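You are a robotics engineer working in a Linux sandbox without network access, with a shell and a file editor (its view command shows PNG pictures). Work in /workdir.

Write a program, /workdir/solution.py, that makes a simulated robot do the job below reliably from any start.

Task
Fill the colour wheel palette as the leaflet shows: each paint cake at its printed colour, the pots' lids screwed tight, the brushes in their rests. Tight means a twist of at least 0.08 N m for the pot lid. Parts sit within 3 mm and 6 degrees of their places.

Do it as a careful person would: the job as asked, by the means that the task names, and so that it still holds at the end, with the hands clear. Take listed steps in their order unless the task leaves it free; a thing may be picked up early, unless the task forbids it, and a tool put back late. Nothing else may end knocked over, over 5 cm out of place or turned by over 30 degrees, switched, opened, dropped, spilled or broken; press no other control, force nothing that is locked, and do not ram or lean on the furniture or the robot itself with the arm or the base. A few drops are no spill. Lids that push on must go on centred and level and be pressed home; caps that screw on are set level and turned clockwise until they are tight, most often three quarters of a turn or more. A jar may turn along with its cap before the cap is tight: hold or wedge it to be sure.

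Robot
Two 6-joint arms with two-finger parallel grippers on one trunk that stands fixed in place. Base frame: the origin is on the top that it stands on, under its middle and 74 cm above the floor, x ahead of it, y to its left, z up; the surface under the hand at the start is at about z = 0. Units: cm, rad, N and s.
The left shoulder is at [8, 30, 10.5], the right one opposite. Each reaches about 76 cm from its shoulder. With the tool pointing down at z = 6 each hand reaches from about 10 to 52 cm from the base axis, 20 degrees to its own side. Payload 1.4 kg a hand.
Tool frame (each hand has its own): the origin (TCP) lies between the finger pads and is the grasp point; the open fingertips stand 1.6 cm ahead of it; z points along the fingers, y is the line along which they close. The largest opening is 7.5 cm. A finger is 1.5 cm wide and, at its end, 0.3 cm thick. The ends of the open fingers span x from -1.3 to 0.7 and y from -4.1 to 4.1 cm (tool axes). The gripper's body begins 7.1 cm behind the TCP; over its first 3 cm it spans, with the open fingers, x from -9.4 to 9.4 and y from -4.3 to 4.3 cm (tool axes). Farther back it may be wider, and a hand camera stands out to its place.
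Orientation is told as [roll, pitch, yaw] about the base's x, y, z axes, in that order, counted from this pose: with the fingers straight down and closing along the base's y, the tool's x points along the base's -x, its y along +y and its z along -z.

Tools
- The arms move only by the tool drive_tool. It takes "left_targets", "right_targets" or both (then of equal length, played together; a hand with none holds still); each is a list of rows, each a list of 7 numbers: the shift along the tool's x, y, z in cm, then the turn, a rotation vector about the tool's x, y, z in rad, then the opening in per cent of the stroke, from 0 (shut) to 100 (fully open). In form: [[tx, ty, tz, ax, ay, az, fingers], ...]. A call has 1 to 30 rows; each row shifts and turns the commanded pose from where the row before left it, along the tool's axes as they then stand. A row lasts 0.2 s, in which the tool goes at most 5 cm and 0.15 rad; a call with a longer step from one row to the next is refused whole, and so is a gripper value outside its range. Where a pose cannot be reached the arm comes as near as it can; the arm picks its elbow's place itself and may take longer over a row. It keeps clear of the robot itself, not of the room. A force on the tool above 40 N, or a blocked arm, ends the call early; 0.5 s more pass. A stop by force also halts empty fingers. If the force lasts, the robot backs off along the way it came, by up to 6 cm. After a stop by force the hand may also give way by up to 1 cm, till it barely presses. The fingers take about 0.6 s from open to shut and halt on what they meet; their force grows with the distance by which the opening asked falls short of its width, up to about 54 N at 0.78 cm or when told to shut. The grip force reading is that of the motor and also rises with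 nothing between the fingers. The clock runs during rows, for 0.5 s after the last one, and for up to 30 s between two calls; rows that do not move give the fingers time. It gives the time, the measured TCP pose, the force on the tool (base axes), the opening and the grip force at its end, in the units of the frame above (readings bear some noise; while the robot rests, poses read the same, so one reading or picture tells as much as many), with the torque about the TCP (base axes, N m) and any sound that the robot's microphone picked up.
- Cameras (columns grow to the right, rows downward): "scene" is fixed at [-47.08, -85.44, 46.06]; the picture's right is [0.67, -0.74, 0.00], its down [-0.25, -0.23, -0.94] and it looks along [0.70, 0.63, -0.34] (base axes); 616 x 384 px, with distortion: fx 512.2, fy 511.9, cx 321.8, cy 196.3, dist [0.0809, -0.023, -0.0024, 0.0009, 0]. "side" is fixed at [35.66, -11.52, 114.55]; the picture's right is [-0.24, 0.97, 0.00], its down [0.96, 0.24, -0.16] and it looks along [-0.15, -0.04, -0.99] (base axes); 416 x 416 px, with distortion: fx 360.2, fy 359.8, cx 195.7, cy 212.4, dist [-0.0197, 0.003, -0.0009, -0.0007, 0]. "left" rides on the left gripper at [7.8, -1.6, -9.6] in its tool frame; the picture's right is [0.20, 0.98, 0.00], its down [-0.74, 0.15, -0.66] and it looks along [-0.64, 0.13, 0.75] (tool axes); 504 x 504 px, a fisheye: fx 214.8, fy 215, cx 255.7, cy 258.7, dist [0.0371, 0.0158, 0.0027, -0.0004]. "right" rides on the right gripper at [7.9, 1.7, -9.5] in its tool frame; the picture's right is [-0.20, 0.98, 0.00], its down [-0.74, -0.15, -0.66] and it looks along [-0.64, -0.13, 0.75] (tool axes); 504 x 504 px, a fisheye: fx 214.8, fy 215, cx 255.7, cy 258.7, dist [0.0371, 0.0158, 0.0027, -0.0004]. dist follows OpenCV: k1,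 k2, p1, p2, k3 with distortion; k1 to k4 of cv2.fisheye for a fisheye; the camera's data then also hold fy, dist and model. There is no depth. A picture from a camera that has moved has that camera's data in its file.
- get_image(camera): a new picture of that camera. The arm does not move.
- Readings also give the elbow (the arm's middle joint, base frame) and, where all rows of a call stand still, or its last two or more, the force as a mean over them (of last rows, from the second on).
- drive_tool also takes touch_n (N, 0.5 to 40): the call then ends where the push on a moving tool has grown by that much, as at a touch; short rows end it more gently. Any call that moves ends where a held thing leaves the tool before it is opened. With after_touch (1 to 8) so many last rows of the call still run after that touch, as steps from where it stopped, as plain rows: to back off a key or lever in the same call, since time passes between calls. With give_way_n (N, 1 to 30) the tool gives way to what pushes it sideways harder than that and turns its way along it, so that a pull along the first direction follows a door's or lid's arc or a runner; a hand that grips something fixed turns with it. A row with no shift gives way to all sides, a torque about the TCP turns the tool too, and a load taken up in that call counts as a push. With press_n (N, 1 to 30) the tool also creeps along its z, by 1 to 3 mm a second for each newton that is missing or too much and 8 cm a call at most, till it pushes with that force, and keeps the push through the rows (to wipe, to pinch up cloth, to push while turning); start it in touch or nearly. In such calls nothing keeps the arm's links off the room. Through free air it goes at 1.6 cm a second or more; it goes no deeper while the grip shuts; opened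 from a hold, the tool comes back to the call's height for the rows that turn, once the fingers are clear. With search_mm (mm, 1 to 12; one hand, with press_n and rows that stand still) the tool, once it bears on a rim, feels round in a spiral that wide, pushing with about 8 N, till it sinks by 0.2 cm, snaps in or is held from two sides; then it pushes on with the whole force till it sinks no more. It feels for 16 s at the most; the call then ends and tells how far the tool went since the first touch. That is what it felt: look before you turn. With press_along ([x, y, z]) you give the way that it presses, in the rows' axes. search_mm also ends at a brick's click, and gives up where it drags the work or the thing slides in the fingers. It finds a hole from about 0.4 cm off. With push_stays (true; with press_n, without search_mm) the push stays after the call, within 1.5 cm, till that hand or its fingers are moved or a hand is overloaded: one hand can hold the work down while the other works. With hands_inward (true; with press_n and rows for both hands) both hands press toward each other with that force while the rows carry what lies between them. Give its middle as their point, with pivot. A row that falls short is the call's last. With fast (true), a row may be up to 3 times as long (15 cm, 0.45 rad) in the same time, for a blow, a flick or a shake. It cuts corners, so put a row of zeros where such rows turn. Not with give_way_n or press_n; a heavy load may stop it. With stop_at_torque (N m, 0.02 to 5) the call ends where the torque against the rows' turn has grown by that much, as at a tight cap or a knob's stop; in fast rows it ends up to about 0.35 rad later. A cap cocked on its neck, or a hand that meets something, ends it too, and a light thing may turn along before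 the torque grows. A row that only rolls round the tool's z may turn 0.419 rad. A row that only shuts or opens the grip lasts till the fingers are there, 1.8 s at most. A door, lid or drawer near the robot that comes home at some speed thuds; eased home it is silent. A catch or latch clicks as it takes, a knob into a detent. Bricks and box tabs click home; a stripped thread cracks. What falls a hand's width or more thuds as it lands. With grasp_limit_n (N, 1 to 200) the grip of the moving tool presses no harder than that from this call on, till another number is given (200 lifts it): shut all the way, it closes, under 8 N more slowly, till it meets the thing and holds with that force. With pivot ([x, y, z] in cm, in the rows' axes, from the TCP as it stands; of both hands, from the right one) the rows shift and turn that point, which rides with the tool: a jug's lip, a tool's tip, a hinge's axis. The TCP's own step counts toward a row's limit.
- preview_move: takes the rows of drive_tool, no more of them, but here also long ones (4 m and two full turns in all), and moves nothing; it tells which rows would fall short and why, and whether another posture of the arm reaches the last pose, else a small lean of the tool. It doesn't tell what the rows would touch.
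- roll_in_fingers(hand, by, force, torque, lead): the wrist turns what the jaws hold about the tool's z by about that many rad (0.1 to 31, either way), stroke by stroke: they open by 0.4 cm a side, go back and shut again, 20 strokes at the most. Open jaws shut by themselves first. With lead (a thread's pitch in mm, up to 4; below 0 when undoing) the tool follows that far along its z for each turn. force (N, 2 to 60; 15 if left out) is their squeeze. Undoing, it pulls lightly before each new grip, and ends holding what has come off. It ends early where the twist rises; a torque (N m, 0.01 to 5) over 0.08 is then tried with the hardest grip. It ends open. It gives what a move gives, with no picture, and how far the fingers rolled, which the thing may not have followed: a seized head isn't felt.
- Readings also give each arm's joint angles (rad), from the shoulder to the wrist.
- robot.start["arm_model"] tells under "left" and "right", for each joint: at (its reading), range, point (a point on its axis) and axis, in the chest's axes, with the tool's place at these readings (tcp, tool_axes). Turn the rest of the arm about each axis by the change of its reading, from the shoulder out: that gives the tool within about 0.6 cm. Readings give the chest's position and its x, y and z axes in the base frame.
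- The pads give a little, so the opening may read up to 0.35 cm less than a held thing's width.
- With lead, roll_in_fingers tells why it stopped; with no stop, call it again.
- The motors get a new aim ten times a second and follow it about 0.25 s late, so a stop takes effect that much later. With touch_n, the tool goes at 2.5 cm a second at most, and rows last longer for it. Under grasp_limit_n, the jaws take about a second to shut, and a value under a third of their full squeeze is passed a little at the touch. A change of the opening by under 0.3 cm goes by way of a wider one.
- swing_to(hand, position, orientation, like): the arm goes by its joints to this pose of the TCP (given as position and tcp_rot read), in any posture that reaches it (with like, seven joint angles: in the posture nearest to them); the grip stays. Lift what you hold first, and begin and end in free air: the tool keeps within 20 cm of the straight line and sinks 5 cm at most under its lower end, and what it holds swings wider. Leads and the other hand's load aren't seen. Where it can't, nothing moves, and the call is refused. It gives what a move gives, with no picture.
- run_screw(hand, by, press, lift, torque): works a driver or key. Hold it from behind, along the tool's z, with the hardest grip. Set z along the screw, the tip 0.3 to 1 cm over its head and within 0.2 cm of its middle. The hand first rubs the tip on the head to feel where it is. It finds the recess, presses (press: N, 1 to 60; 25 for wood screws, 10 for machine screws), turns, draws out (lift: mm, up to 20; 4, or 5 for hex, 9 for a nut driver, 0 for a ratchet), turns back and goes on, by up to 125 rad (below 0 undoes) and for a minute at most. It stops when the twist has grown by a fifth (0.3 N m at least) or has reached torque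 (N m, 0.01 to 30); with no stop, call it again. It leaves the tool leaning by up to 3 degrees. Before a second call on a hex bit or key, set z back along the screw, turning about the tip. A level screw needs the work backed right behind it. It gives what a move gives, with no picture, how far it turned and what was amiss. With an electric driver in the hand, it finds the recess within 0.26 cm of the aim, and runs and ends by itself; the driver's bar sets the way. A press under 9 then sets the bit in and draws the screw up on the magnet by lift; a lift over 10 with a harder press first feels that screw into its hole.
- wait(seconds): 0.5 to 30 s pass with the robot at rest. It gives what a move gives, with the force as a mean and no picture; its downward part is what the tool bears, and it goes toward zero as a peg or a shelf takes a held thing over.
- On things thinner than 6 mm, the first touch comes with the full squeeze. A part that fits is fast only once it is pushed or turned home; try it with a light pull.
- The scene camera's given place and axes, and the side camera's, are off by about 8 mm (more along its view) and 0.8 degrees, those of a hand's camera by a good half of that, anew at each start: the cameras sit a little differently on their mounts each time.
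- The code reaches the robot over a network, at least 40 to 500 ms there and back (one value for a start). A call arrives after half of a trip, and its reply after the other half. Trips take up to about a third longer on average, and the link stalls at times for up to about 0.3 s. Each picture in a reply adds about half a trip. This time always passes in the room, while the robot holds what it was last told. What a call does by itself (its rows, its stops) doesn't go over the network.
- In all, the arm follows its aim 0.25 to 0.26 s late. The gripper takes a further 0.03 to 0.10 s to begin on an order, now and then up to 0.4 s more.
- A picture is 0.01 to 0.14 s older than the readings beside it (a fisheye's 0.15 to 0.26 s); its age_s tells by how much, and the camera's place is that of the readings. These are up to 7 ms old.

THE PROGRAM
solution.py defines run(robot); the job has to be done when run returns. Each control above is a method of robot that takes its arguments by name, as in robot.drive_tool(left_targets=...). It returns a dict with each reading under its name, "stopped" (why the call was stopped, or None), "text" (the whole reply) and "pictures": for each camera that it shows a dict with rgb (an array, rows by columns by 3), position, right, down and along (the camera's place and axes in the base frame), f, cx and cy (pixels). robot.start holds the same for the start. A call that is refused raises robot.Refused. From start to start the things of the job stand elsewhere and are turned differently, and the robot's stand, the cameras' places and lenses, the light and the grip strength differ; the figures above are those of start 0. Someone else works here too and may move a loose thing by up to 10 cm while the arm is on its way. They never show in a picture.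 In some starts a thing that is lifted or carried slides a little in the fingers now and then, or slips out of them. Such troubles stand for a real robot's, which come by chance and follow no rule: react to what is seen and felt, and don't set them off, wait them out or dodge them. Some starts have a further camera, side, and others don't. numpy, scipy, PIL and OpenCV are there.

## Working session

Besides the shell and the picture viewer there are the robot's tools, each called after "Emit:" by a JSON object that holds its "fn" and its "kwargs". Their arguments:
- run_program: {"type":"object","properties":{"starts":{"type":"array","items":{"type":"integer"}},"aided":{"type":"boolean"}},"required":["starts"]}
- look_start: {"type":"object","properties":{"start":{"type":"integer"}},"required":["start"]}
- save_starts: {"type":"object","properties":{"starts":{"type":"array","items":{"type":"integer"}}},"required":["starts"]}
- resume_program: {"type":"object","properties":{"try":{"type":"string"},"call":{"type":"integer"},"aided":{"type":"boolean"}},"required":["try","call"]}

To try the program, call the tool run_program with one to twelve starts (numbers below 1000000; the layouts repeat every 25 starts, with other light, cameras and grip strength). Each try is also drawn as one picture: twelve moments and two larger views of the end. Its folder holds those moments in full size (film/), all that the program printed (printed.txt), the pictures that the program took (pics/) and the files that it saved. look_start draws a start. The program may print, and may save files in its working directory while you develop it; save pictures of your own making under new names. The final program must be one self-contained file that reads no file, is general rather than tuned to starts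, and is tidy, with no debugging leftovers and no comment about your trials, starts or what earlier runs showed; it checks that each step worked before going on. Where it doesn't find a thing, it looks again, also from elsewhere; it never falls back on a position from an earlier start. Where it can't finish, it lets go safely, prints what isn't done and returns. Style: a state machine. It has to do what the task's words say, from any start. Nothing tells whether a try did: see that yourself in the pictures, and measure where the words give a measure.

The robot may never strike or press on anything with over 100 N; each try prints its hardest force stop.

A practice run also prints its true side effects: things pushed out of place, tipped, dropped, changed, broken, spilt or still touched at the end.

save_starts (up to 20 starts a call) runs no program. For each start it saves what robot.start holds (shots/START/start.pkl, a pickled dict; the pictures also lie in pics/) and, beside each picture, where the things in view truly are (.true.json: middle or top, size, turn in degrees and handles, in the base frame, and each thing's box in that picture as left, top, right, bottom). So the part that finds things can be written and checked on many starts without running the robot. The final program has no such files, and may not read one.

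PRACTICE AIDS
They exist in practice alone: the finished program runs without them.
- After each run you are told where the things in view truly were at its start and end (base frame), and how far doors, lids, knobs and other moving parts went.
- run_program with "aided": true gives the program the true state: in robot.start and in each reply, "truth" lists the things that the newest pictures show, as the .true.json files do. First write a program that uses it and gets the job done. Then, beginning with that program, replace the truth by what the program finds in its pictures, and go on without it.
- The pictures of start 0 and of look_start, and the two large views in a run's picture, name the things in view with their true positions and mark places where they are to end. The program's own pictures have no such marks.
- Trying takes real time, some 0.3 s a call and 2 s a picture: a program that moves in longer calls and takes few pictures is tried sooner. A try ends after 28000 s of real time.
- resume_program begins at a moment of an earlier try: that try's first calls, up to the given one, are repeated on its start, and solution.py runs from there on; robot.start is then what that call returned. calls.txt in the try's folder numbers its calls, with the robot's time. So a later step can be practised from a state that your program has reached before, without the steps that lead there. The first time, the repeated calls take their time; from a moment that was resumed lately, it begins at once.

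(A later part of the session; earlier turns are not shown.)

```bash
cd /workdir && cat src/a_head.py src/b_shapes.py src/c_models.py
```

```text
"""Fill the colour wheel palette as its leaflet shows."""
import itertools
import math
import re

import cv2
import numpy as np
from scipy.optimize import least_squares, linear_sum_assignment
from scipy.sparse.csgraph import dijkstra
from scipy.spatial.transform import Rotation

# ------------------------------------------------------------------ geometry (cm, rad)

UP = np.array([0.0, 0.0, 1.0])
TOOL_DOWN = np.diag([-1.0, 1.0, -1.0])


def turn(vector):
    return Rotation.from_rotvec(vector).as_matrix()


def turn_of(matrix):
    return Rotation.from_matrix(matrix).as_rotvec()


def about(axis, angle):
    """Rotation matrices about a coordinate axis, for any array of angles."""
    angle = np.asarray(angle, float)
    i, j = (axis + 1) % 3, (axis + 2) % 3
    m = np.zeros(angle.shape + (3, 3))
    m[..., axis, axis] = 1.0
    m[..., i, i] = m[..., j, j] = np.cos(angle)
    m[..., j, i] = np.sin(angle)
    m[..., i, j] = -m[..., j, i]
    return m


def pose(position=(0.0, 0.0, 0.0), rotation=None):
    position = np.asarray(position, float)
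    rotation = np.eye(3) if rotation is None else rotation
    m = np.zeros(np.broadcast_shapes(position.shape[:-1], rotation.shape[:-2]) + (4, 4))
    m[..., :3, :3], m[..., :3, 3], m[..., 3, 3] = rotation, position, 1.0
    return m


def flat(x, y, z=0.0, yaw=0.0):
    return pose((x, y, z), about(2, yaw))


def inv(m):
    return np.linalg.inv(m)


def carry(m, points):
    """Points of a pose's frame, in the frame that the pose is given in."""
    moved = np.asarray(points, float) @ np.swapaxes(m[..., :3, :3], -1, -2)
    return moved + (m[:3, 3] if m.ndim == 2 else m[..., None, :3, 3])


def shifted(m, shift):
    m = m.copy()
    m[..., :3, 3] += shift
    return m


def nudged(m, step):
    """A pose moved by a shift and a turn along its own axes."""
    return m @ pose(step[:3], turn(step[3:]))


def between(a, b):
    """The step that takes pose a to pose b."""
    m = inv(a) @ b
    return np.r_[m[:3, 3], turn_of(m[:3, :3])]


def yaw_of(m):
    return math.atan2(m[1, 0] - m[0, 1], m[0, 0] + m[1, 1])


def level(m, height):
    """A pose set upright at a height, with its x pointing the same way as seen from above."""
    return flat(*m[:2, 3], height, math.atan2(m[1, 0], m[0, 0]))


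def tilt_of(m):
    return math.acos(np.clip(m[2, 2], -1.0, 1.0))


def wrapped(angle, period=2 * math.pi):
    return (angle + period / 2) % period - period / 2


def norm(v):
    return np.linalg.norm(v, axis=-1)


def unit(v):
    return v / (norm(v)[..., None] + 1e-12)


class Solids:
    """Prisms on rounded rectangles: (pose, half length, half width, corner radius, low, high)."""

    def __init__(self, items=()):
        self.items = list(items)
        sizes = np.array([item[1:] for item in self.items], float).reshape(-1, 5)
        frames = np.array([item[0] @ flat(0, 0, (item[4] + item[5]) / 2) for item in self.items])
        self.frames = frames.reshape(-1, 4, 4)
        self.half = np.c_[sizes[:, :2], (sizes[:, 4] - sizes[:, 3]) / 2]
        self.corner = sizes[:, 2]

    def gap_to(self, k, points):
        """Signed distance of points from the k-th solid."""
        local = np.abs((points - self.frames[k, :3, 3]) @ self.frames[k, :3, :3]) - self.half[k]
        x, y, z = local[..., 0] + self.corner[k], local[..., 1] + self.corner[k], local[..., 2]
        side = (np.hypot(np.maximum(x, 0), np.maximum(y, 0))
                + np.minimum(np.maximum(x, y), 0) - self.corner[k])
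        return np.hypot(np.maximum(side, 0), np.maximum(z, 0)) + np.minimum(np.maximum(side, z), 0)

    def gap(self, points, limit=8.0):
        """Distance of points from the nearest solid, told up to the limit."""
        listed = points.reshape(-1, 3)
        x, y, z = listed.T.copy()
        gaps = np.full(len(listed), limit)
        for k, frame in enumerate(self.frames):
            middle, reach = frame[:3, 3], np.abs(frame[:3, :3]) @ self.half[k] + limit
            near = np.flatnonzero((abs(x - middle[0]) < reach[0]) & (abs(y - middle[1]) < reach[1])
                                  & (abs(z - middle[2]) < reach[2]))
            if len(near):
                gaps[near] = np.minimum(gaps[near], self.gap_to(k, listed[near]))
        return gaps.reshape(points.shape[:-1])

    def hide(self, eye, points, margin=0.12):
        """Which points lie behind a solid, seen from the eye."""
        hidden = np.zeros(len(points), bool)
        far = norm(points - eye)
        rays = unit(points - eye)
        for k, frame in enumerate(self.frames):
            reach = norm(self.half[k]) + margin
            nearest = rays @ (frame[:3, 3] - eye)
            miss = norm(eye + rays * nearest[:, None] - frame[:3, 3])
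            first, last = np.maximum(nearest - reach, 0), np.minimum(nearest + reach, far - 0.25)
            some = np.flatnonzero((miss < reach) & (first < last) & ~hidden)
            if len(some):
                steps = np.linspace(first[some], last[some], min(int(reach * 5) + 3, 60)).T
                hidden[some] = self.gap_to(k, eye + rays[some, None] * steps[..., None]).min(1) < margin
        return hidden


def outline(a, b, corner, spacing=0.35):
    """Points round a rounded rectangle, with their outward normals."""
    points, normals = [], []
    arc = max(1, round(corner * math.pi / 2 / spacing))
    for quarter in range(4):
        ahead, aside = (a, b) if quarter % 2 == 0 else (b, a)
        spin = about(2, quarter * math.pi / 2)
        count = round(2 * (aside - corner) / spacing)
        for t in (np.arange(count) + 0.5) / max(count, 1):
            points.append(spin @ (ahead, (2 * t - 1) * (aside - corner), 0))
            normals.append(spin[:, 0])
        for angle in (np.arange(arc) + 0.5) / arc * math.pi / 2:
            normal = np.array([math.cos(angle), math.sin(angle), 0])
            points.append(spin @ ((ahead - corner, aside - corner, 0) + corner * normal))
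            normals.append(spin @ normal)
    return np.array(points), np.array(normals)


# How an edge looks: 1 or -1 if it is lighter or darker inside, and whether the thing's colour is inside and outside.
CONTOUR, CREASE, PALE, PAINT = (0, 1, 0), (0, 1, 1), (1, 0, 0), (-1, 1, 0)


class Shape:
    """The edges that a thing shows, and the room that it takes.

    An edge is a row of five vectors: a point; the direction; the side on which the thing lies, as long
    as the thing is wide there; its look; and the normal of a face that has to be turned to the eye, if any.
    """

    def __init__(self, look=CONTOUR):
        self.look = look
        self.lines = np.zeros((0, 5, 3))
        self.walls, self.solids = [], []

    def add(self, points, along, inward, facing=(0, 0, 0), look=None):
        rows = np.broadcast_arrays(points, along, inward, self.look if look is None else look, facing)
        self.lines = np.concatenate([self.lines, np.stack(rows, -2).reshape(-1, 5, 3)])
        return self

    def top(self, a, b, corner, z, at=(0, 0), inward=1.0, spacing=0.25):
        points, normals = outline(a, b, corner, spacing)
        return self.add(points + (*at, z), np.cross(UP, normals), -inward * normals)

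    def foot(self, a, b, corner, z, look=CONTOUR):
        points, normals = outline(a, b, corner, 0.25)
        return self.add(points + (0, 0, z), np.cross(UP, normals), UP / 3 if look is PALE else UP, normals, look)

    def underside(self, a, b, corner):
        points, normals = outline(a, b, corner, 0.25)
        return self.add(points, np.cross(UP, normals), -normals, -UP)

    def rim(self, a, b, corner, wall, z, at=(0, 0)):
        self.top(a, b, corner, z, at, -wall, 0.5)
        return self.top(a + wall, b + wall, corner + wall, z, at, wall, 0.5)

    def wall(self, a, b, corner, low, high):
        self.walls.append((*outline(a, b, corner, 0.05), np.arange(low + 0.2, high - 0.1, 0.25)))
        return self

    def solid(self, a, b, corner, low, high, frame=None):
        self.solids.append((np.eye(4) if frame is None else frame, a, b, corner, low, high))
        return self

    def solids_at(self, place):
        return [(place @ item[0],) + item[1:] for item in self.solids]

    def edges(self, eye):
        """The edges that show from the eye, which is given in the thing's frame."""
        facing = self.lines[:, 4]
        rows = self.lines[((unit(eye - self.lines[:, 0]) * facing).sum(1) > 0.1) | ~facing.any(1), :4]
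        if self.look is PALE:
            return rows
        near_side = (rows[:, 2, 2] == 0) & ((unit(eye - rows[:, 0]) * rows[:, 2]).sum(1) < -0.15)
        rows[near_side, 3] = CREASE
        rows = [rows]
        for points, normals, heights in self.walls:
            seen = ((eye - points) * normals).sum(1) > 0
            for k in np.flatnonzero(seen != np.roll(seen, 1)):
                inward = unit(np.cross(UP, eye - points[k]))
                inward *= -np.sign(inward @ points[k])
                rows.append([(points[k] + z * UP, UP, inward, CONTOUR) for z in heights])
        rows = np.concatenate(rows)
        if len(self.solids) > 1 or eye[2] < self.solids[0][5]:
            rows = rows[~Solids(self.solids).hide(eye, rows[:, 0], -0.1)]
        return rows


class Spindle(Shape):
    """A thin round thing along x, given by (x, radius) pairs, with marks across it."""

    def __init__(self, profile, marks):
        super().__init__()
        self.profile, self.marks = np.array(profile), marks

    def radius(self, x):
        return np.interp(x, *self.profile.T)

    def edges(self, eye):
        axis, rows = np.array([1.0, 0, 0]), []
        toward = unit(eye * (0, 1, 1))
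        across = np.cross(axis, toward)
        for x in np.arange(self.profile[0, 0] + 0.3, self.profile[-1, 0] - 0.3, 0.35):
            slope = (self.radius(x + 0.1) - self.radius(x - 0.1)) / 0.2
            rows += [(x * axis + s * self.radius(x) * across, axis + s * slope * across, -s * across, CONTOUR)
                     for s in (1, -1)]
        for x, side in self.marks:
            for angle in np.linspace(-0.7, 0.7, 7):
                c, s = math.cos(angle), math.sin(angle)
                rows.append((x * axis + self.radius(x) * (c * toward + s * across),
                             c * across - s * toward, side * axis, CONTOUR))
        return np.array(rows)


# ------------------------------------------------------------------ the hand and the kit

FINGER_FRONT, FINGER_END = 0.65, 1.6
FINGER_THICK = ((-5.5, -3.6, -2.4, -1.4, 1.3, 1.6), (2.5, 1.68, 1.16, 0.72, 0.26, 0.22))
FINGER_BACK = ((-5.0, -2.4, -0.8, 0.6, 1.3, 1.6), (-9.0, -4.15, -2.5, -1.44, -0.7, -0.55))
FULL_OPENING = 7.5


def finger_shape(opening):
    """The outline of the open fingers; they are darker than what lies behind them."""
    shape = Shape(PALE)
    for side in (1, -1):
        outer = [(FINGER_FRONT, opening / 2 + np.interp(z, *FINGER_THICK), z) for z in (1.3, -1.4, -2.4, -3.6)]
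        inner = [(x, opening / 2 + y, z) for x, y, z in
                 ((-0.62, 0.0, 1.3), (-1.44, 0.02, 0.6), (-2.5, 0.04, -0.8), (-4.15, 0.19, -2.4))]
        for line, outward in ((outer, side), (inner, -side)):
            line = np.array(line) * (1, side, 1)
            for a, b in zip(line, line[1:]):
                count = round(norm(b - a) / 0.25)
                shape.add(a + np.outer((np.arange(count) + 0.5) / count, b - a), unit(b - a), (0, outward, 0))
        shape.add([(0.5, side * (opening / 2 + 0.15), FINGER_END)] * 2, (0, 1, 0), (0.5, 0, 0.7))
    return shape


BOARD_HALF, BOARD_TOP = (16.5, 14.2), 1.2
WHEEL = np.array([-5.0, 2.2])
WHEEL_COLOURS = ("red", "orange", "yellow", "green", "teal", "blue", "purple", "pink")
WELLS = {name: WHEEL + 7.2 * np.array([math.cos(k * math.pi / 4), math.sin(k * math.pi / 4)])
         for k, name in enumerate(WHEEL_COLOURS)}
WELLS.update(black=WHEEL + (8.8, 8.8), white=WHEEL + (-8.8, 8.8),
             grey=WHEEL + (-8.8, -8.8), brown=WHEEL + (8.8, -8.8))
POT_SOCKETS = ((11.8, 10.0), (11.8, 2.2))
SPONGE_SOCKET = (11.8, -5.2)
BRUSH_RESTS = ((-3.5, -10.05), (-3.5, -12.55))


def palette_shape():
    shape = Shape(PALE)
    points, normals = outline(BOARD_HALF[0] - 0.08, BOARD_HALF[1] - 0.08, 0.3, 0.8)
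    shape.add(points + (0, 0, BOARD_TOP - 0.08), np.cross(UP, normals), -3 * normals, -normals)
    shape.add(points + (0, 0, 0.08), np.cross(UP, normals), UP, normals)
    shape.top(4.68, 4.68, 4.68, BOARD_TOP, WHEEL, -0.5, 0.6)
    for name, well in WELLS.items():
        shape.rim(1.94, 1.94, 1.94, 0.23, BOARD_TOP + 0.7, well)
        if name in ("black", "brown"):
            shape.top(0.8, 0.8, 0.8, BOARD_TOP, well, -0.5, 0.35)
    shape.rim(2.82, 2.82, 2.82, 0.27, BOARD_TOP + 0.7, WHEEL)
    for socket in POT_SOCKETS:
        shape.rim(2.34, 2.34, 0.05, 0.23, BOARD_TOP + 1.4, socket)
    shape.rim(2.74, 1.85, 0.05, 0.23, BOARD_TOP + 0.8, SPONGE_SOCKET)
    shape.solid(*BOARD_HALF, 0.0, 0.0, BOARD_TOP)
    for well in WELLS.values():
        shape.solid(2.17, 2.17, 2.17, BOARD_TOP, BOARD_TOP + 0.7, flat(*well))
    shape.solid(3.1, 3.1, 3.1, BOARD_TOP, BOARD_TOP + 0.7, flat(*WHEEL))
    for socket in POT_SOCKETS:
        shape.solid(2.6, 2.6, 0.0, BOARD_TOP, BOARD_TOP + 1.4, flat(*socket))
    shape.solid(3.0, 2.1, 0.0, BOARD_TOP, BOARD_TOP + 0.8, flat(*SPONGE_SOCKET))
    for (x, y), end in itertools.product(BRUSH_RESTS, (-4.0, 4.0)):
        shape.solid(0.3, 0.95, 0.0, BOARD_TOP, BOARD_TOP + 1.2, flat(x + end, y))
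    return shape


def leaflet_shape():
    """The leaning sheet: its foot runs along x, and it leans back toward y."""
    shape = Shape(PALE)
    sheet = pose((0, 0, 0.35), about(0, math.radians(60))) @ flat(0, 14.9)
    points, normals = outline(21.15, 14.9, 0.05, 0.6)
    normals = normals @ sheet[:3, :3].T
    shape.add(carry(sheet, points), np.cross(sheet[:3, 2], normals), -normals)
    return shape.solid(21.3, 15.2, 0.0, -1.0, 0.3, sheet).solid(21.3, 9.0, 0.0, 0.0, 0.5, flat(0, 9.0))


def block(a, b, corner, height):
    eased = a - 0.03, b - 0.03, corner - 0.03
    shape = Shape().top(*eased, height - 0.03).foot(*eased, 0.03).underside(*eased)
    return shape.wall(a, b, corner, 0.0, height).solid(a, b, corner, 0.0, height)


def cake_shape():
    """A round cake of paint in a low pale pan."""
    shape = Shape().top(1.66, 1.66, 1.66, 1.78).foot(1.72, 1.72, 1.72, 0.52, PAINT).foot(1.78, 1.78, 1.78, 0.03, PALE)
    return shape.underside(1.78, 1.78, 1.78).wall(1.72, 1.72, 1.72, 0.55, 1.8).solid(1.75, 1.75, 1.75, 0.0, 1.8)


def dish_shape():
    shape = Shape().top(2.63, 2.63, 2.63, 1.98).top(2.42, 2.42, 2.42, 1.98, inward=-0.35).foot(2.66, 2.66, 2.66, 0.03)
    return shape.underside(2.66, 2.66, 2.66).wall(2.69, 2.69, 2.69, 0.0, 2.0).solid(2.7, 2.7, 2.7, 0.0, 2.0)


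def pot_shape():
    shape = block(2.2, 2.2, 0.5, 3.6).top(1.73, 1.73, 1.73, 4.97)
    shape.top(1.38, 1.38, 1.38, 4.97, inward=-0.35)
    return shape.wall(1.75, 1.75, 1.75, 3.6, 5.0).solid(1.75, 1.75, 1.75, 3.6, 5.0)


def brush_shape():
    """A brush about its middle, with the bristles toward x."""
    profile = ((-9.0, 0.2), (-7.0, 0.42), (-5.0, 0.5), (5.2, 0.5), (7.4, 0.36), (8.0, 0.4), (9.0, 0.02))
    shape = Spindle(profile, ((5.2, -1), (7.4, 1), (-9.0, 1)))
    return shape.solid(0.5, 0.5, 0.5, -9.0, 9.0, pose(rotation=about(1, math.pi / 2)))


PALETTE, LEAFLET = palette_shape(), leaflet_shape()
BRUSH_STAND = Shape().solid(5.0, 3.2, 0.0, 0.0, 0.4)
BRUSH_STAND.solid(0.3, 2.6, 0.0, 0.0, 1.7, flat(4.0, 0)).solid(0.3, 2.6, 0.0, 0.0, 1.7, flat(-4.0, 0))
STAND_HEIGHT, STAND_SPACING = 1.5, 3.15


class Kind:
    """A kind of part: its shape and colours, the turns that leave it as it is, and how it is held.

    tips is the height of the fingertips on it; rim is how deep it sinks into its place.
    """

    def __init__(self, shape, colours, turns, width, tips, rim, ways=(0.0,), axis=2):
        self.shape, self.colours, self.width, self.tips, self.rim, self.ways = shape, colours, width, tips, rim, ways
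        self.turns = pose(rotation=about(axis, turns))
        self.round = axis == 2 and len(turns) > 4
        self.twist = 0.2 if self.round else 2.5
        frame, a, b, corner, low, high = shape.solids[0]
        ring = outline(a, b, corner, 0.9)[0]
        levels = np.linspace(low, high, max(2, round((high - low) / 1.5)))
        self.hull = carry(frame, np.concatenate([ring + z * UP for z in levels]))
        self.middle = self.hull.mean(0)
        self.height = max([0.0] + list(shape.lines[:, 0, 2]))
        self.floor = -self.hull[:, 2].min() if axis == 2 else width / 2

    def grip(self, pitch, way):
        """The tool's pose in the part's frame, with the fingers' lowest corner at its set height."""
        corner = FINGER_FRONT * abs(math.sin(pitch))
        fingers = pose((min(0.45 * math.tan(pitch), 0.6), 0, self.tips + corner), about(1, -pitch) @ TOOL_DOWN)
        return flat(0, 0, 0, way) @ fingers @ flat(0, 0, -FINGER_END)


# Colours are told against the table's, as logs: brightness, red over green, blue over green.
PAINTS = dict(pink=(0.02, 0.73, 0.72), red=(-0.45, 1.0, 0.22), orange=(-0.21, 0.51, -0.52), yellow=(0.0, 0.01, -1.08),
              green=(-0.47, -0.89, -0.44), teal=(-0.27, -1.1, 0.29), blue=(-0.35, -0.48, 0.95),
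              purple=(-0.29, 0.26, 0.99), grey=(-0.04, -0.15, 0.27), brown=(-0.57, 0.21, 0.01),
              black=(-0.83, -0.14, 0.28), white=(0.56, -0.16, 0.26))
ALL_ROUND = np.radians(np.arange(0, 360, 10))
CAKE = Kind(cake_shape(), PAINTS, ALL_ROUND, 3.4, 0.85, 0.7)
DISH = Kind(dish_shape(), dict(dish=(0.25, -0.13, 0.2)), ALL_ROUND, 5.4, 0.9, 0.7)
SPONGE = Kind(block(2.55, 1.7, 0.2, 2.15), dict(sponge=(0.06, 0.01, -0.42)), (0.0, math.pi), 3.4, 1.0, 0.8,
              (0.0, math.pi / 2))
BRUSH = Kind(brush_shape(), dict(brush=(-0.4, -0.52, 0.1)), np.radians(np.arange(-45, 46, 5)), 1.0, -0.7, 0.7,
             (0.0, math.pi), axis=0)
POT = Kind(pot_shape(), dict(pot=(0.13, -0.31, 0.34)), np.radians((0, 90, 180, 270)), 4.4, 1.9, 1.4)
LID = Kind(block(2.07, 2.07, 2.07, 1.5), dict(lid=(-0.59, -0.56, 0.71)), ALL_ROUND, 4.15, 0.35, 1.0)


class Part:
    """A part of the kit, with its place in the palette's frame."""

    def __init__(self, name, kind, at, height=BOARD_TOP, under=None):
        self.name, self.kind, self.seat, self.under = name, kind, flat(*at, height), under
        self.seated, self.setbacks, self.misses = False, 0, 0


def kit():
    """The parts, in the order of the leaflet's steps."""
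    pots = [Part("pot", POT, at) for at in POT_SOCKETS]
    return ([Part(name, CAKE, WELLS[name]) for name in PAINTS]
            + [Part("dish", DISH, WHEEL), Part("sponge", SPONGE, SPONGE_SOCKET)]
            + [Part("brush", BRUSH, at, 2.27) for at in BRUSH_RESTS] + pots
            + [Part("lid", LID, at, BOARD_TOP + POT.height - LID.rim, pot) for at, pot in zip(POT_SOCKETS, pots)])
```

```bash
cd /workdir && cat src/d_vision.py src/h_finding.py src/i_parts.py
```

```text
# ------------------------------------------------------------------ pictures

class View:
    """A picture of a hand's camera, with the poses of the camera and the tool."""

    def __init__(self, picture, side, linkage, joints, opening):
        self.side, self.joints, self.opening = side, joints, opening
        self.aim(linkage)
        self.focal = np.array([picture["f"], picture["fy"]], float)
        self.middle = np.array([picture["cx"], picture["cy"]], float)
        self.dist = np.asarray(picture["dist"], float)
        self.rgb = cv2.GaussianBlur(np.asarray(picture["rgb"], np.float32), (0, 0), 0.7)

    def aim(self, linkage):
        self.tool = linkage.tool(self.joints)
        self.camera = self.tool @ linkage.mount

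    @property
    def eye(self):
        return self.camera[:3, 3]

    def pixels(self, points):
        local = (points - self.eye) @ self.camera[:3, :3]
        off = np.hypot(local[..., 0], local[..., 1]) + 1e-9
        angle = np.minimum(np.arctan2(off, local[..., 2]), 1.6)
        bent = angle * np.polyval(np.r_[self.dist[::-1], 1.0], angle ** 2)
        return self.middle + self.focal * local[..., :2] * (bent / off)[..., None]

    def colours(self, pixels):
        listed = np.asarray(pixels, np.float32).reshape(-1, 2)
        padded = np.resize(listed, (math.ceil(len(listed) / 512) or 1, 512, 2))
        found = cv2.remap(self.rgb, padded, None, cv2.INTER_CUBIC)
        return np.maximum(found.reshape(-1, 3)[:len(listed)], 0).reshape(pixels.shape[:-1] + (3,))

    def framed(self, points):
        return in_frame(self.camera, points)

    def shows(self, points, margin=0.15):
        """Which points lie in the picture and not behind the hand."""
        into_tool = inv(self.tool)
        return self.framed(points) & past_hand(carry(into_tool, self.eye), carry(into_tool, points),
                                               self.opening, margin)


def in_frame(camera, points):
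    return unit(points - camera[:3, 3]) @ camera[:3, 2] > math.cos(1.05)


def past_hand(eye, points, opening, margin):
    """Which points the hand leaves in sight; all is given in the tool's frame."""
    rays, inner = points - eye, opening / 2 - margin
    shown = np.ones(points.shape[:-1], bool)
    for axis, level in ((0, FINGER_FRONT + margin), (1, inner), (1, -inner)):
        share = (level - eye[axis]) / np.where(rays[..., axis] == 0, 1e-9, rays[..., axis])
        x, y, z = np.moveaxis(eye + rays * share[..., None], -1, 0)
        finger = ((x < FINGER_FRONT + margin + 0.01) & (z < FINGER_END + margin)
                  & (x > np.interp(z, *FINGER_BACK) - margin) & (abs(y) > inner - 0.01)
                  & (abs(y) < inner + np.interp(z, *FINGER_THICK) + 2 * margin))
        body = (axis == 0) & (z < -4.0) & (abs(y) < 8.5)
        shown &= ~((finger | body) & (share > 0) & (share < 1))
    return shown


class Fit:
    """A pose found in a picture, with the share and number of its edges that the picture bears out.

    merit also tells how strong and how near these edges are, and how likely the pose was.
    """

    def __init__(self, place, share=0.0, count=0.0, merit=0.0):
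        self.place, self.share, self.count, self.merit = place, share, count, merit


def best_of(fits):
    return max(fits, key=lambda fit: fit.merit)


def edge_lines(view, place, rows):
    """Where model edges lie in a picture: pixels, inward normals, and how well the picture can show each."""
    points = carry(place, rows[:, 0])
    pixels = view.pixels(points)
    along, inward = [view.pixels(carry(place, rows[:, 0] + 0.02 * rows[:, k])) - pixels for k in (1, 2)]
    normal = unit(along)[..., ::-1] * (1, -1)
    width = (inward * normal).sum(-1) / 0.02
    weight = np.minimum(abs(width) / 2.0, 1.0) ** 2 * (1 - 0.6 * rows[:, 3, 2])
    return pixels, normal * np.sign(width)[..., None], weight


def edge_candidates(view, pixels, normal, looks, reach):
    """Steps in colour across each model edge: their distances, and how much they are like that edge."""
    sign, inside, outside = looks.T[..., None]
    offsets = np.arange(-reach - 3, reach + 3.1, 0.5)
    line = pixels[:, None] + offsets[:, None] * normal[:, None]
    colour = sum(view.colours(line + s * normal[:, None, ::-1] * (1, -1)) for s in (-1.2, 0, 1.2)) / 3
    change = colour[:, 5:-3] - colour[:, 3:-5]
    lighter = change.mean(2)
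    tint = 1.2 * inside * norm(change - lighter[..., None])
    step = np.hypot(lighter, tint)
    fitting = np.where(lighter * sign >= 0, 1.0, np.clip(3 * tint / (step + 1e-6) - 0.8, 0.15, 1.0) * inside)
    before, here, after = step[:, :-2], step[:, 1:-1], step[:, 2:]
    contrast = here / (colour[:, 5:-5].mean(2) / 2 + colour.mean((1, 2))[:, None] / 2 + 20) * (1.7 - 0.7 * (inside - outside))
    peak = (here > before) & (here >= after) & (contrast > 0.02)
    distance = offsets[5:-5] + 0.25 * (before - after) / np.minimum(before - 2 * here + after, -1e-6)
    strength = peak * np.minimum(contrast / 0.11, 1.0) * fitting[:, 1:-1]
    if inside.any():
        own = unit(np.median(colour[inside[:, 0] > 0, -4:], axis=(0, 1)) + 10)
        alike = np.exp(-(norm(unit(colour + 10) - own) / 0.2) ** 2)
        strength *= (0.25 + 0.75 * alike[:, 9:-1]) ** inside * alike[:, 1:-9] ** (2 * outside)
    return np.where(peak, distance, 0.0), strength


def fit_shape(view, shape, start, slack, blockers=None, reach=6.0, prior=None, margin=0.15):
    """Move a shape from its start till its edges lie on those of the picture.

    slack tells how far it may well be off the prior pose, along and about its own axes.
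    """
    prior = start if prior is None else prior
    stiffness = np.diag(1.0 / np.square(slack))
    place, scales = start, [reach * 0.6 ** k for k in range(6) if reach * 0.6 ** k > 2.2] + [2.0, 2.0]
    for scale in scales:
        rows = shape.edges(carry(inv(place), view.eye))
        points = carry(place, rows[:, 0])
        shown = view.shows(points, margin) if margin is not None else view.framed(points)
        if blockers is not None:
            shown &= ~blockers.hide(view.eye, points)
        if shown.sum() < 10:
            return Fit(start)
        rows, points = rows[shown], points[shown]
        pixels, normal, weight = edge_lines(view, place, rows)
        distance, strength = edge_candidates(view, pixels, normal, rows[:, 3], math.ceil(scale))
        slope = np.stack([((view.pixels(points + 0.01 * axis) - pixels) * normal).sum(1) / 0.01
                          for axis in place[:3, :3].T], 1)
        jacobian = np.c_[slope, np.cross(rows[:, 0], slope)]
        astray, step = between(prior, place), np.zeros(6)
        for width in scale * np.array([0.7, 0.55, 0.45, 0.4]):
            left = distance - (jacobian @ step)[:, None]
            liking = strength * np.exp(-0.5 * (left / width) ** 2)
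            best = liking.argmax(1), np.arange(len(left))
            left, liking = left.T[best], liking.T[best]
            weighted = jacobian.T * liking * weight / width ** 2
            hessian = weighted @ jacobian + stiffness
            step += np.linalg.solve(hessian, weighted @ left - stiffness @ (astray + step))
        place = nudged(place, step)
    good = weight @ ((abs(left) < 0.9) & (liking > 0.05))
    unlikely = np.square(between(prior, place) / slack).sum()
    return Fit(place, good / weight.sum(), good, (weight @ liking - 0.3 * unlikely) / (weight.sum() + 5))


def edge_steps(view, shape, starts, blockers=None, margin=0.15):
    """For many like poses: the step in colour across each edge, how well it shows, and its pixel."""
    middle = starts[len(starts) // 2]
    rows = shape.edges(carry(inv(middle), view.eye))
    if blockers is not None:
        rows = rows[~blockers.hide(view.eye, carry(middle, rows[:, 0]))]
    rows = rows[::max(1, len(rows) // 200)]
    points = carry(starts, rows[:, 0])
    pixels, normal, weight = edge_lines(view, starts, rows)
    inside, outside = view.colours(pixels + 1.3 * normal), view.colours(pixels - 1.3 * normal)
    change = (inside - outside) / ((inside + outside).mean(-1, keepdims=True) / 2 + 20)
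    step = np.clip(np.where(rows[:, 3, 1], norm(change) / 2, change.mean(-1)) / 0.15, -0.5, 1)
    return step, weight * (view.shows(points, margin) if margin is not None else view.framed(points)), pixels


def likeliest(view, shape, starts, blockers=None, keep=3, margin=0.15):
    """Of many like poses, those few that lay a shape's edges on the strongest steps in colour."""
    step, shown, pixels = edge_steps(view, shape, starts, blockers, margin)
    score = (step * shown).sum(1) / (shown.sum(1) + 0.2 * shown.shape[1] + 1)
    chosen = []
    for k in np.argsort(-score):
        if all(norm(pixels[k] - pixels[j]).sum() > 3 * shown.shape[1] for j in chosen):
            chosen.append(k)
            if len(chosen) == keep:
                break
    return starts[chosen]


def spread_round(place, **ranges):
    """Poses on a grid about a pose: x, y, z, yaw and so on, each as (farthest, step) in its axes."""
    axes = []
    for name in ("x", "y", "z", "roll", "pitch", "yaw"):
        farthest, step = ranges.get(name, (0, 1))
        axes.append(step * np.arange(-round(farthest / step), round(farthest / step) + 1))
    grid = np.array(list(itertools.product(*axes)), float)
    return place @ pose(grid[:, :3], turn(grid[:, 3:]))



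# ------------------------------------------------------------------ finding the palette and the leaflet

class Overhead:
    """A picture redrawn as from above, for things at one height."""

    STEP = 0.2

    def __init__(self, view, height, coarsest=0.3):
        steps = np.arange(-50, 50, self.STEP)
        rough = view.eye * (1, 1, 0) + np.stack(np.meshgrid(steps[::10], steps[::10], [height]), -1)[:, :, 0]
        seen = rough[self.usable(view, rough, coarsest)]
        low, high = (seen.min(0) - 3, seen.max(0) + 3) if len(seen) else (view.eye - 6, view.eye + 6)
        axes = [np.arange(low[k], high[k], self.STEP) for k in (0, 1)]
        self.points = np.stack(np.meshgrid(*axes, [height]), -1)[:, :, 0]
        self.shown = self.usable(view, self.points, coarsest)
        self.rgb = cv2.remap(view.rgb, view.pixels(self.points).astype(np.float32), None, cv2.INTER_LINEAR)

    @staticmethod
    def usable(view, points, coarsest):
        return view.shows(points) & (grain(view.eye, points) < coarsest)

    def offsets(self, reach):
        """A square of offsets as complex numbers, to draw a pattern on."""
        steps = self.STEP * np.arange(-round(reach / self.STEP), round(reach / self.STEP) + 1)
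        return steps + 1j * steps[:, None]

    @staticmethod
    def match(field, pattern):
        """The mean of a complex field times a pattern, round each point."""
        pattern = pattern / abs(pattern).sum()
        (a, b), (c, d) = [[cv2.filter2D(part.astype(np.float32), -1, piece.astype(np.float32))
                           for piece in (pattern.real, pattern.imag)] for part in (field.real, field.imag)]
        return a - d + 1j * (b + c)

    def peaks(self, score, least, apart, most):
        size = 2 * round(apart / self.STEP) + 1
        score = np.where(self.shown, score, 0).astype(np.float32)
        found = np.argwhere((score >= cv2.dilate(score, np.ones((size, size)))) & (score > least))
        return sorted(map(tuple, found), key=lambda at: -score[at])[:most]


def grain(eye, points):
    """The cm of table that a pixel covers."""
    rays = points - eye
    far = norm(rays)
    return far / 215 / np.sqrt(np.maximum(-rays[..., 2] / far, 1e-3))


def best_fit(view, shape, starts, slack, blockers=None, reach=6.0, keep=3, prior=None):
    return best_of(fit_shape(view, shape, start, slack, blockers, reach, prior)
                   for start in likeliest(view, shape, starts, blockers, keep))


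PALETTE_SLACK = [2.0, 2.0, 1.0, 0.06, 0.06, 0.08]


def is_palette(fit):
    return fit.share > 0.55 and fit.count > 60


def search_palette(view, blockers=None):
    """Find the palette anywhere in a picture, by the hues that go round its wheel."""
    above = Overhead(view, BOARD_TOP)
    hue = above.rgb @ np.exp(2j * math.pi * np.arange(3) / 3) / (above.rgb.sum(-1) + 30) * above.shown
    offsets = above.offsets(4.6)
    score = above.match(hue, np.conj(offsets) / (abs(offsets) + 1e-6) * (abs(abs(offsets) - 3.85) < 0.7))
    for at in above.peaks(abs(score), 0.05, 4.0, 2):
        wheel = flat(*above.points[at][:2], 0.0, -np.angle(score[at]) - 0.1)
        starts = spread_round(wheel, x=(1.2, 0.3), y=(1.2, 0.3), yaw=(0.3, 0.025)) @ flat(*-WHEEL)
        fit = best_fit(view, PALETTE, starts, PALETTE_SLACK, blockers, 9.0)
        if is_palette(fit):
            return fit
    return None


def follow_palette(view, place, blockers=None):
    """Find the palette near where it was, or else anywhere in the picture."""
    fit = fit_shape(view, PALETTE, place, PALETTE_SLACK, blockers, 6.0)
    if fit.share < 0.72:
        starts = spread_round(place, x=(2.4, 0.3), y=(2.4, 0.3), yaw=(0.06, 0.03))
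        fit = max(fit, best_fit(view, PALETTE, starts, PALETTE_SLACK, blockers, 9.0), key=lambda f: f.share)
    return fit if is_palette(fit) else search_palette(view, blockers)


def behind_palette(palette):
    """The middle of the palette's far edge, with y pointing away from the robot."""
    away = flat(0, 0, 0, 0.0 if palette[:2, 1] @ palette[:2, 3] > 0 else math.pi)
    return palette @ away @ flat(0, BOARD_HALF[1])


def search_leaflet(views, palette, farthest):
    """Find the leaflet that stands behind the palette; all pictures have their say."""
    place = behind_palette(palette) @ flat(0, 5.0)
    for ranges in (dict(x=(12, 6), y=(farthest, 0.25), yaw=(0.14, 0.02)), dict(x=(24, 0.25)),
                   dict(x=(0.6, 0.2), y=(0.6, 0.2), yaw=(0.03, 0.01))):
        starts = spread_round(place, **ranges)
        steps, shown = np.concatenate([edge_steps(view, LEAFLET, starts)[:2] for view in views], -1)
        score = (steps * shown).sum(1) / (shown.sum(1) + 60)
        place = starts[score.argmax()]
    return place if score.max() > 0.55 else None


# ------------------------------------------------------------------ finding the parts

def edge_field(above):
    """The direction of the edges in an overhead picture, as doubled angles, at most 1 long."""
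    level = np.log(above.rgb + 15)
    across, along = [cv2.Sobel(level, cv2.CV_32F, 1 - k, k) / 8 for k in (0, 1)]
    field = ((across + 1j * along) ** 2).sum(-1)
    return field / (cv2.dilate(abs(field), np.ones((3, 3))) + 0.001) * above.shown


def outline_guesses(view, kind, floor):
    """Poses at which a picture shows the outline of a part's top."""
    above = Overhead(view, floor + kind.height, 0.22)
    lines = kind.shape.lines[kind.shape.lines[:, 0, 2] > kind.height - 0.1]
    points, normals = lines[:, 0] @ (1, 1j, 0), lines[:, 2] @ (1, 1j, 0)
    field, offsets = edge_field(above), above.offsets(abs(points).max() + 0.4)
    yaws = np.radians(np.arange(0, 180, 12)) if kind is SPONGE else np.zeros(1)
    scores = []
    for spin in np.exp(1j * yaws):
        near = np.exp(-(abs(offsets[..., None] - spin * points) / 0.16) ** 2)
        scores.append(above.match(field, (near * np.conj(spin * normals) ** 2).sum(-1)).real)
    best = np.argmax(scores, 0)
    return [flat(*above.points[at][:2], floor, yaws[best[at]]) for at in above.peaks(np.max(scores, 0), 0.35, 1.5, 30)]


def brush_guesses(view, height):
    """Poses at which a picture shows a dark green bar."""
    above = Overhead(view, height, 0.22)
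    red, green, blue = np.moveaxis(np.log(above.rgb + 12), -1, 0)
    field = np.clip(green - 0.75 * red - 0.25 * blue, -0.2, 0.3) * above.shown
    offsets, yaws, scores = above.offsets(6.5), np.radians(np.arange(0, 180, 5)), []
    for spin in np.exp(-1j * yaws):
        along, across = abs((offsets * spin).real), abs((offsets * spin).imag)
        sides = [above.match(field, (along < 6) * ((across < 0.35) * 1.0 - (abs((offsets * spin).imag - s) < 0.35))).real
                 for s in (1.15, -1.15)]
        scores.append(np.minimum(*sides))
    best = np.argmax(scores, 0)
    return [flat(*above.points[at][:2], height, yaws[best[at]]) for at in above.peaks(np.max(scores, 0), 0.03, 1.4, 6)]


def refit(view, kind, place, blockers, rough=False):
    """Fit a part that rests at about the given pose."""
    if kind is BRUSH:
        starts = spread_round(place, x=(4.0, 0.25), yaw=(0.05, 0.025)) if rough else \
            spread_round(place, x=(1.0, 0.25), y=(0.9, 0.15), yaw=(0.05, 0.025))
        ends = [starts, starts @ flat(0, 0, 0, math.pi)][:1 + rough]
        return max([best_fit(view, kind.shape, s, [1.0, 0.4, 0.3, 0.001, 0.01, 0.08], blockers, 4.0, 1) for s in ends],
                   key=lambda fit: fit.share + bristle_sign(view, fit.place))
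    if rough:
        starts = spread_round(place, x=(0.6, 0.3), y=(0.6, 0.3), yaw=(0.8, 0.1)) if kind is POT else place[None]
    else:
        starts = spread_round(place, x=(1.2, 0.2), y=(1.2, 0.2), z=(0.6, 0.6))
    slack = [0.5, 0.5, 0.3 if rough else 0.5, 0.01, 0.01, 0.001 if kind.round else 0.2]
    return best_fit(view, kind.shape, starts, slack, blockers, 4.0, 2 if rough else 3)


def bristle_sign(view, place):
    """How much less green a brush is at its ferrule than at the like place of its other end."""
    points = carry(place, np.outer(np.linspace(5.6, 8.0, 7), (1, 0, 0)) * np.array([1, -1])[:, None, None])
    red, green, _ = np.moveaxis(np.log(view.colours(view.pixels(points)) + 12), -1, 0)
    tint = np.where(view.shows(points), green - red, 0.08).mean(1)
    return tint[1] - tint[0]


def colour_of(view, kind, place, blockers):
    """A part's colour against that of the table round it: brightness, red over green, blue over green."""
    if kind is BRUSH:
        face = np.outer(np.linspace(-6, 4.5, 22), (1, 0, 0))
    else:
        radii, height = ((1.9, 2.05), 3.6) if kind is POT else ((0.4, 0.8, 1.15), kind.height)
        face = np.concatenate([outline(r, r, r)[0] for r in radii]) + height * UP
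    aside = np.array([5.5, 7.0] if kind is BRUSH else [2.0, 3.0, 4.5]) + kind.width / 2
    ground = np.concatenate([outline(r, r, r, 0.8)[0] for r in aside]) + place[:3, 3] * (1, 1, 0)
    ground = view.colours(view.pixels(ground[view.shows(ground, 0.4) & ~blockers.hide(view.eye, ground, 0.3)])) + 8
    wood = (ground[:, 0] > 1.08 * ground[:, 1]) & (ground[:, 1] > 1.05 * ground[:, 2])
    face = carry(place, face)
    face = view.colours(view.pixels(face[view.shows(face)])) + 8
    if len(face) < 8 or wood.sum() < max(8, 0.35 * len(wood)):
        return None
    red, green, blue = np.log(np.median(face, 0) / np.median(ground[wood], 0))
    return np.array([(red + green + blue) / 3, red - green, blue - green])


class Spot:
    """A loose part that was seen somewhere; a fallen one may lie in any way, also on the palette."""

    def __init__(self, kind, place, colour, coarse):
        self.kind, self.place, self.colour, self.coarse = kind, place, colour, coarse
        self.weight, self.trust, self.fallen = coarse ** -2, 1.0, False

    @property
    def middle(self):
        return carry(self.place, self.kind.middle)

    def solids(self):
        return self.kind.shape.solids_at(self.place)

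    def unlike(self, name):
        return norm((self.colour - self.kind.colours[name]) / (0.2 if self.kind is CAKE else 0.3, 0.075, 0.075))

    def merge(self, other):
        if other.coarse < 1.4 * self.coarse:
            self.place, self.coarse = other.place, other.coarse
        self.colour = np.average([self.colour, other.colour], 0, [self.weight, other.weight])
        self.weight, self.trust = self.weight + other.weight, min(self.trust + 1, 2.5)


def detect(view, blockers):
    """All parts that a picture shows standing on the table."""
    guesses = [(kind, place) for kind in (CAKE, LID, POT, DISH, SPONGE) for place in outline_guesses(view, kind, 0.0)]
    guesses += [(BRUSH, place) for place in brush_guesses(view, STAND_HEIGHT)]
    found, spots = [], []
    for kind, place in guesses:
        middle = carry(place, kind.middle)[None]
        colour = colour_of(view, kind, place, blockers)
        if colour is None or blockers.gap(middle)[0] < 1.0 or blockers.hide(view.eye, middle + 0.8 * UP)[0]:
            continue
        spot = Spot(kind, place, colour, grain(view.eye, middle[0]))
        if min(map(spot.unlike, kind.colours)) < 3.6:
            fit = refit(view, kind, place, blockers, True)
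            if fit.share > 0.62 and fit.count > 24:
                spot.place = level(fit.place, place[2, 3])
                found.append((fit.share + 0.2 * (kind is POT), spot))
    for _, spot in sorted(found, key=lambda item: -item[0]):
        taken = Solids([item for other in spots for item in other.solids()])
        top = spot.place[:3, 3] + spot.kind.height * UP
        if taken.gap(spot.middle[None])[0] > 0.8 and not taken.hide(view.eye, top[None], -0.2)[0]:
            spots.append(spot)
    return spots


def fit_seated(view, kind, seat, blockers):
    """Fit a part that is taken to sit in its place, with no more than its play there."""
    starts = spread_round(seat, x=(0.2, 0.1), y=(0.2, 0.1))
    slack = [0.3 if kind is BRUSH else 0.1, 0.1, 0.12 if kind is LID else 0.05, 0.005, 0.005, 0.01]
    return max([fit_shape(view, kind.shape, start, slack, blockers, 2.5, seat)
                for start in likeliest(view, kind.shape, starts, blockers, 2)], key=lambda fit: fit.share)


def fit_fallen(view, kind, starts, blockers, keep=3):
    """Fit a part that may lie in any way."""
    slack = [1.0, 0.5, 0.4, 0.001, 0.08, 0.08] if kind is BRUSH else [0.5] * 3 + [0.15, 0.15, 0.001 if kind.round else 0.15]
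    return best_fit(view, kind.shape, starts, slack, blockers, 4.0, keep)


def fit_askew(view, kind, seat, blockers):
    """Fit a part that has caught on the rim of its place."""
    middle = pose(kind.middle)
    leans = [(0.0, 0.0)] + [(tilt * math.cos(way), tilt * math.sin(way))
                            for tilt in (0.17, 0.36) for way in np.arange(8) * math.pi / 4]
    if kind is BRUSH:
        leans = [(0.0, tilt) for tilt in (-0.1, 0.0, 0.1)]
    around = spread_round(seat @ middle @ flat(0, 0, 0.5), x=(1.2, 0.2), y=(1.2, 0.2))
    return max([fit_fallen(view, kind, around @ pose(rotation=turn((*lean, 0.0))) @ inv(middle), blockers, 1)
                for lean in leans], key=lambda fit: fit.share)
```

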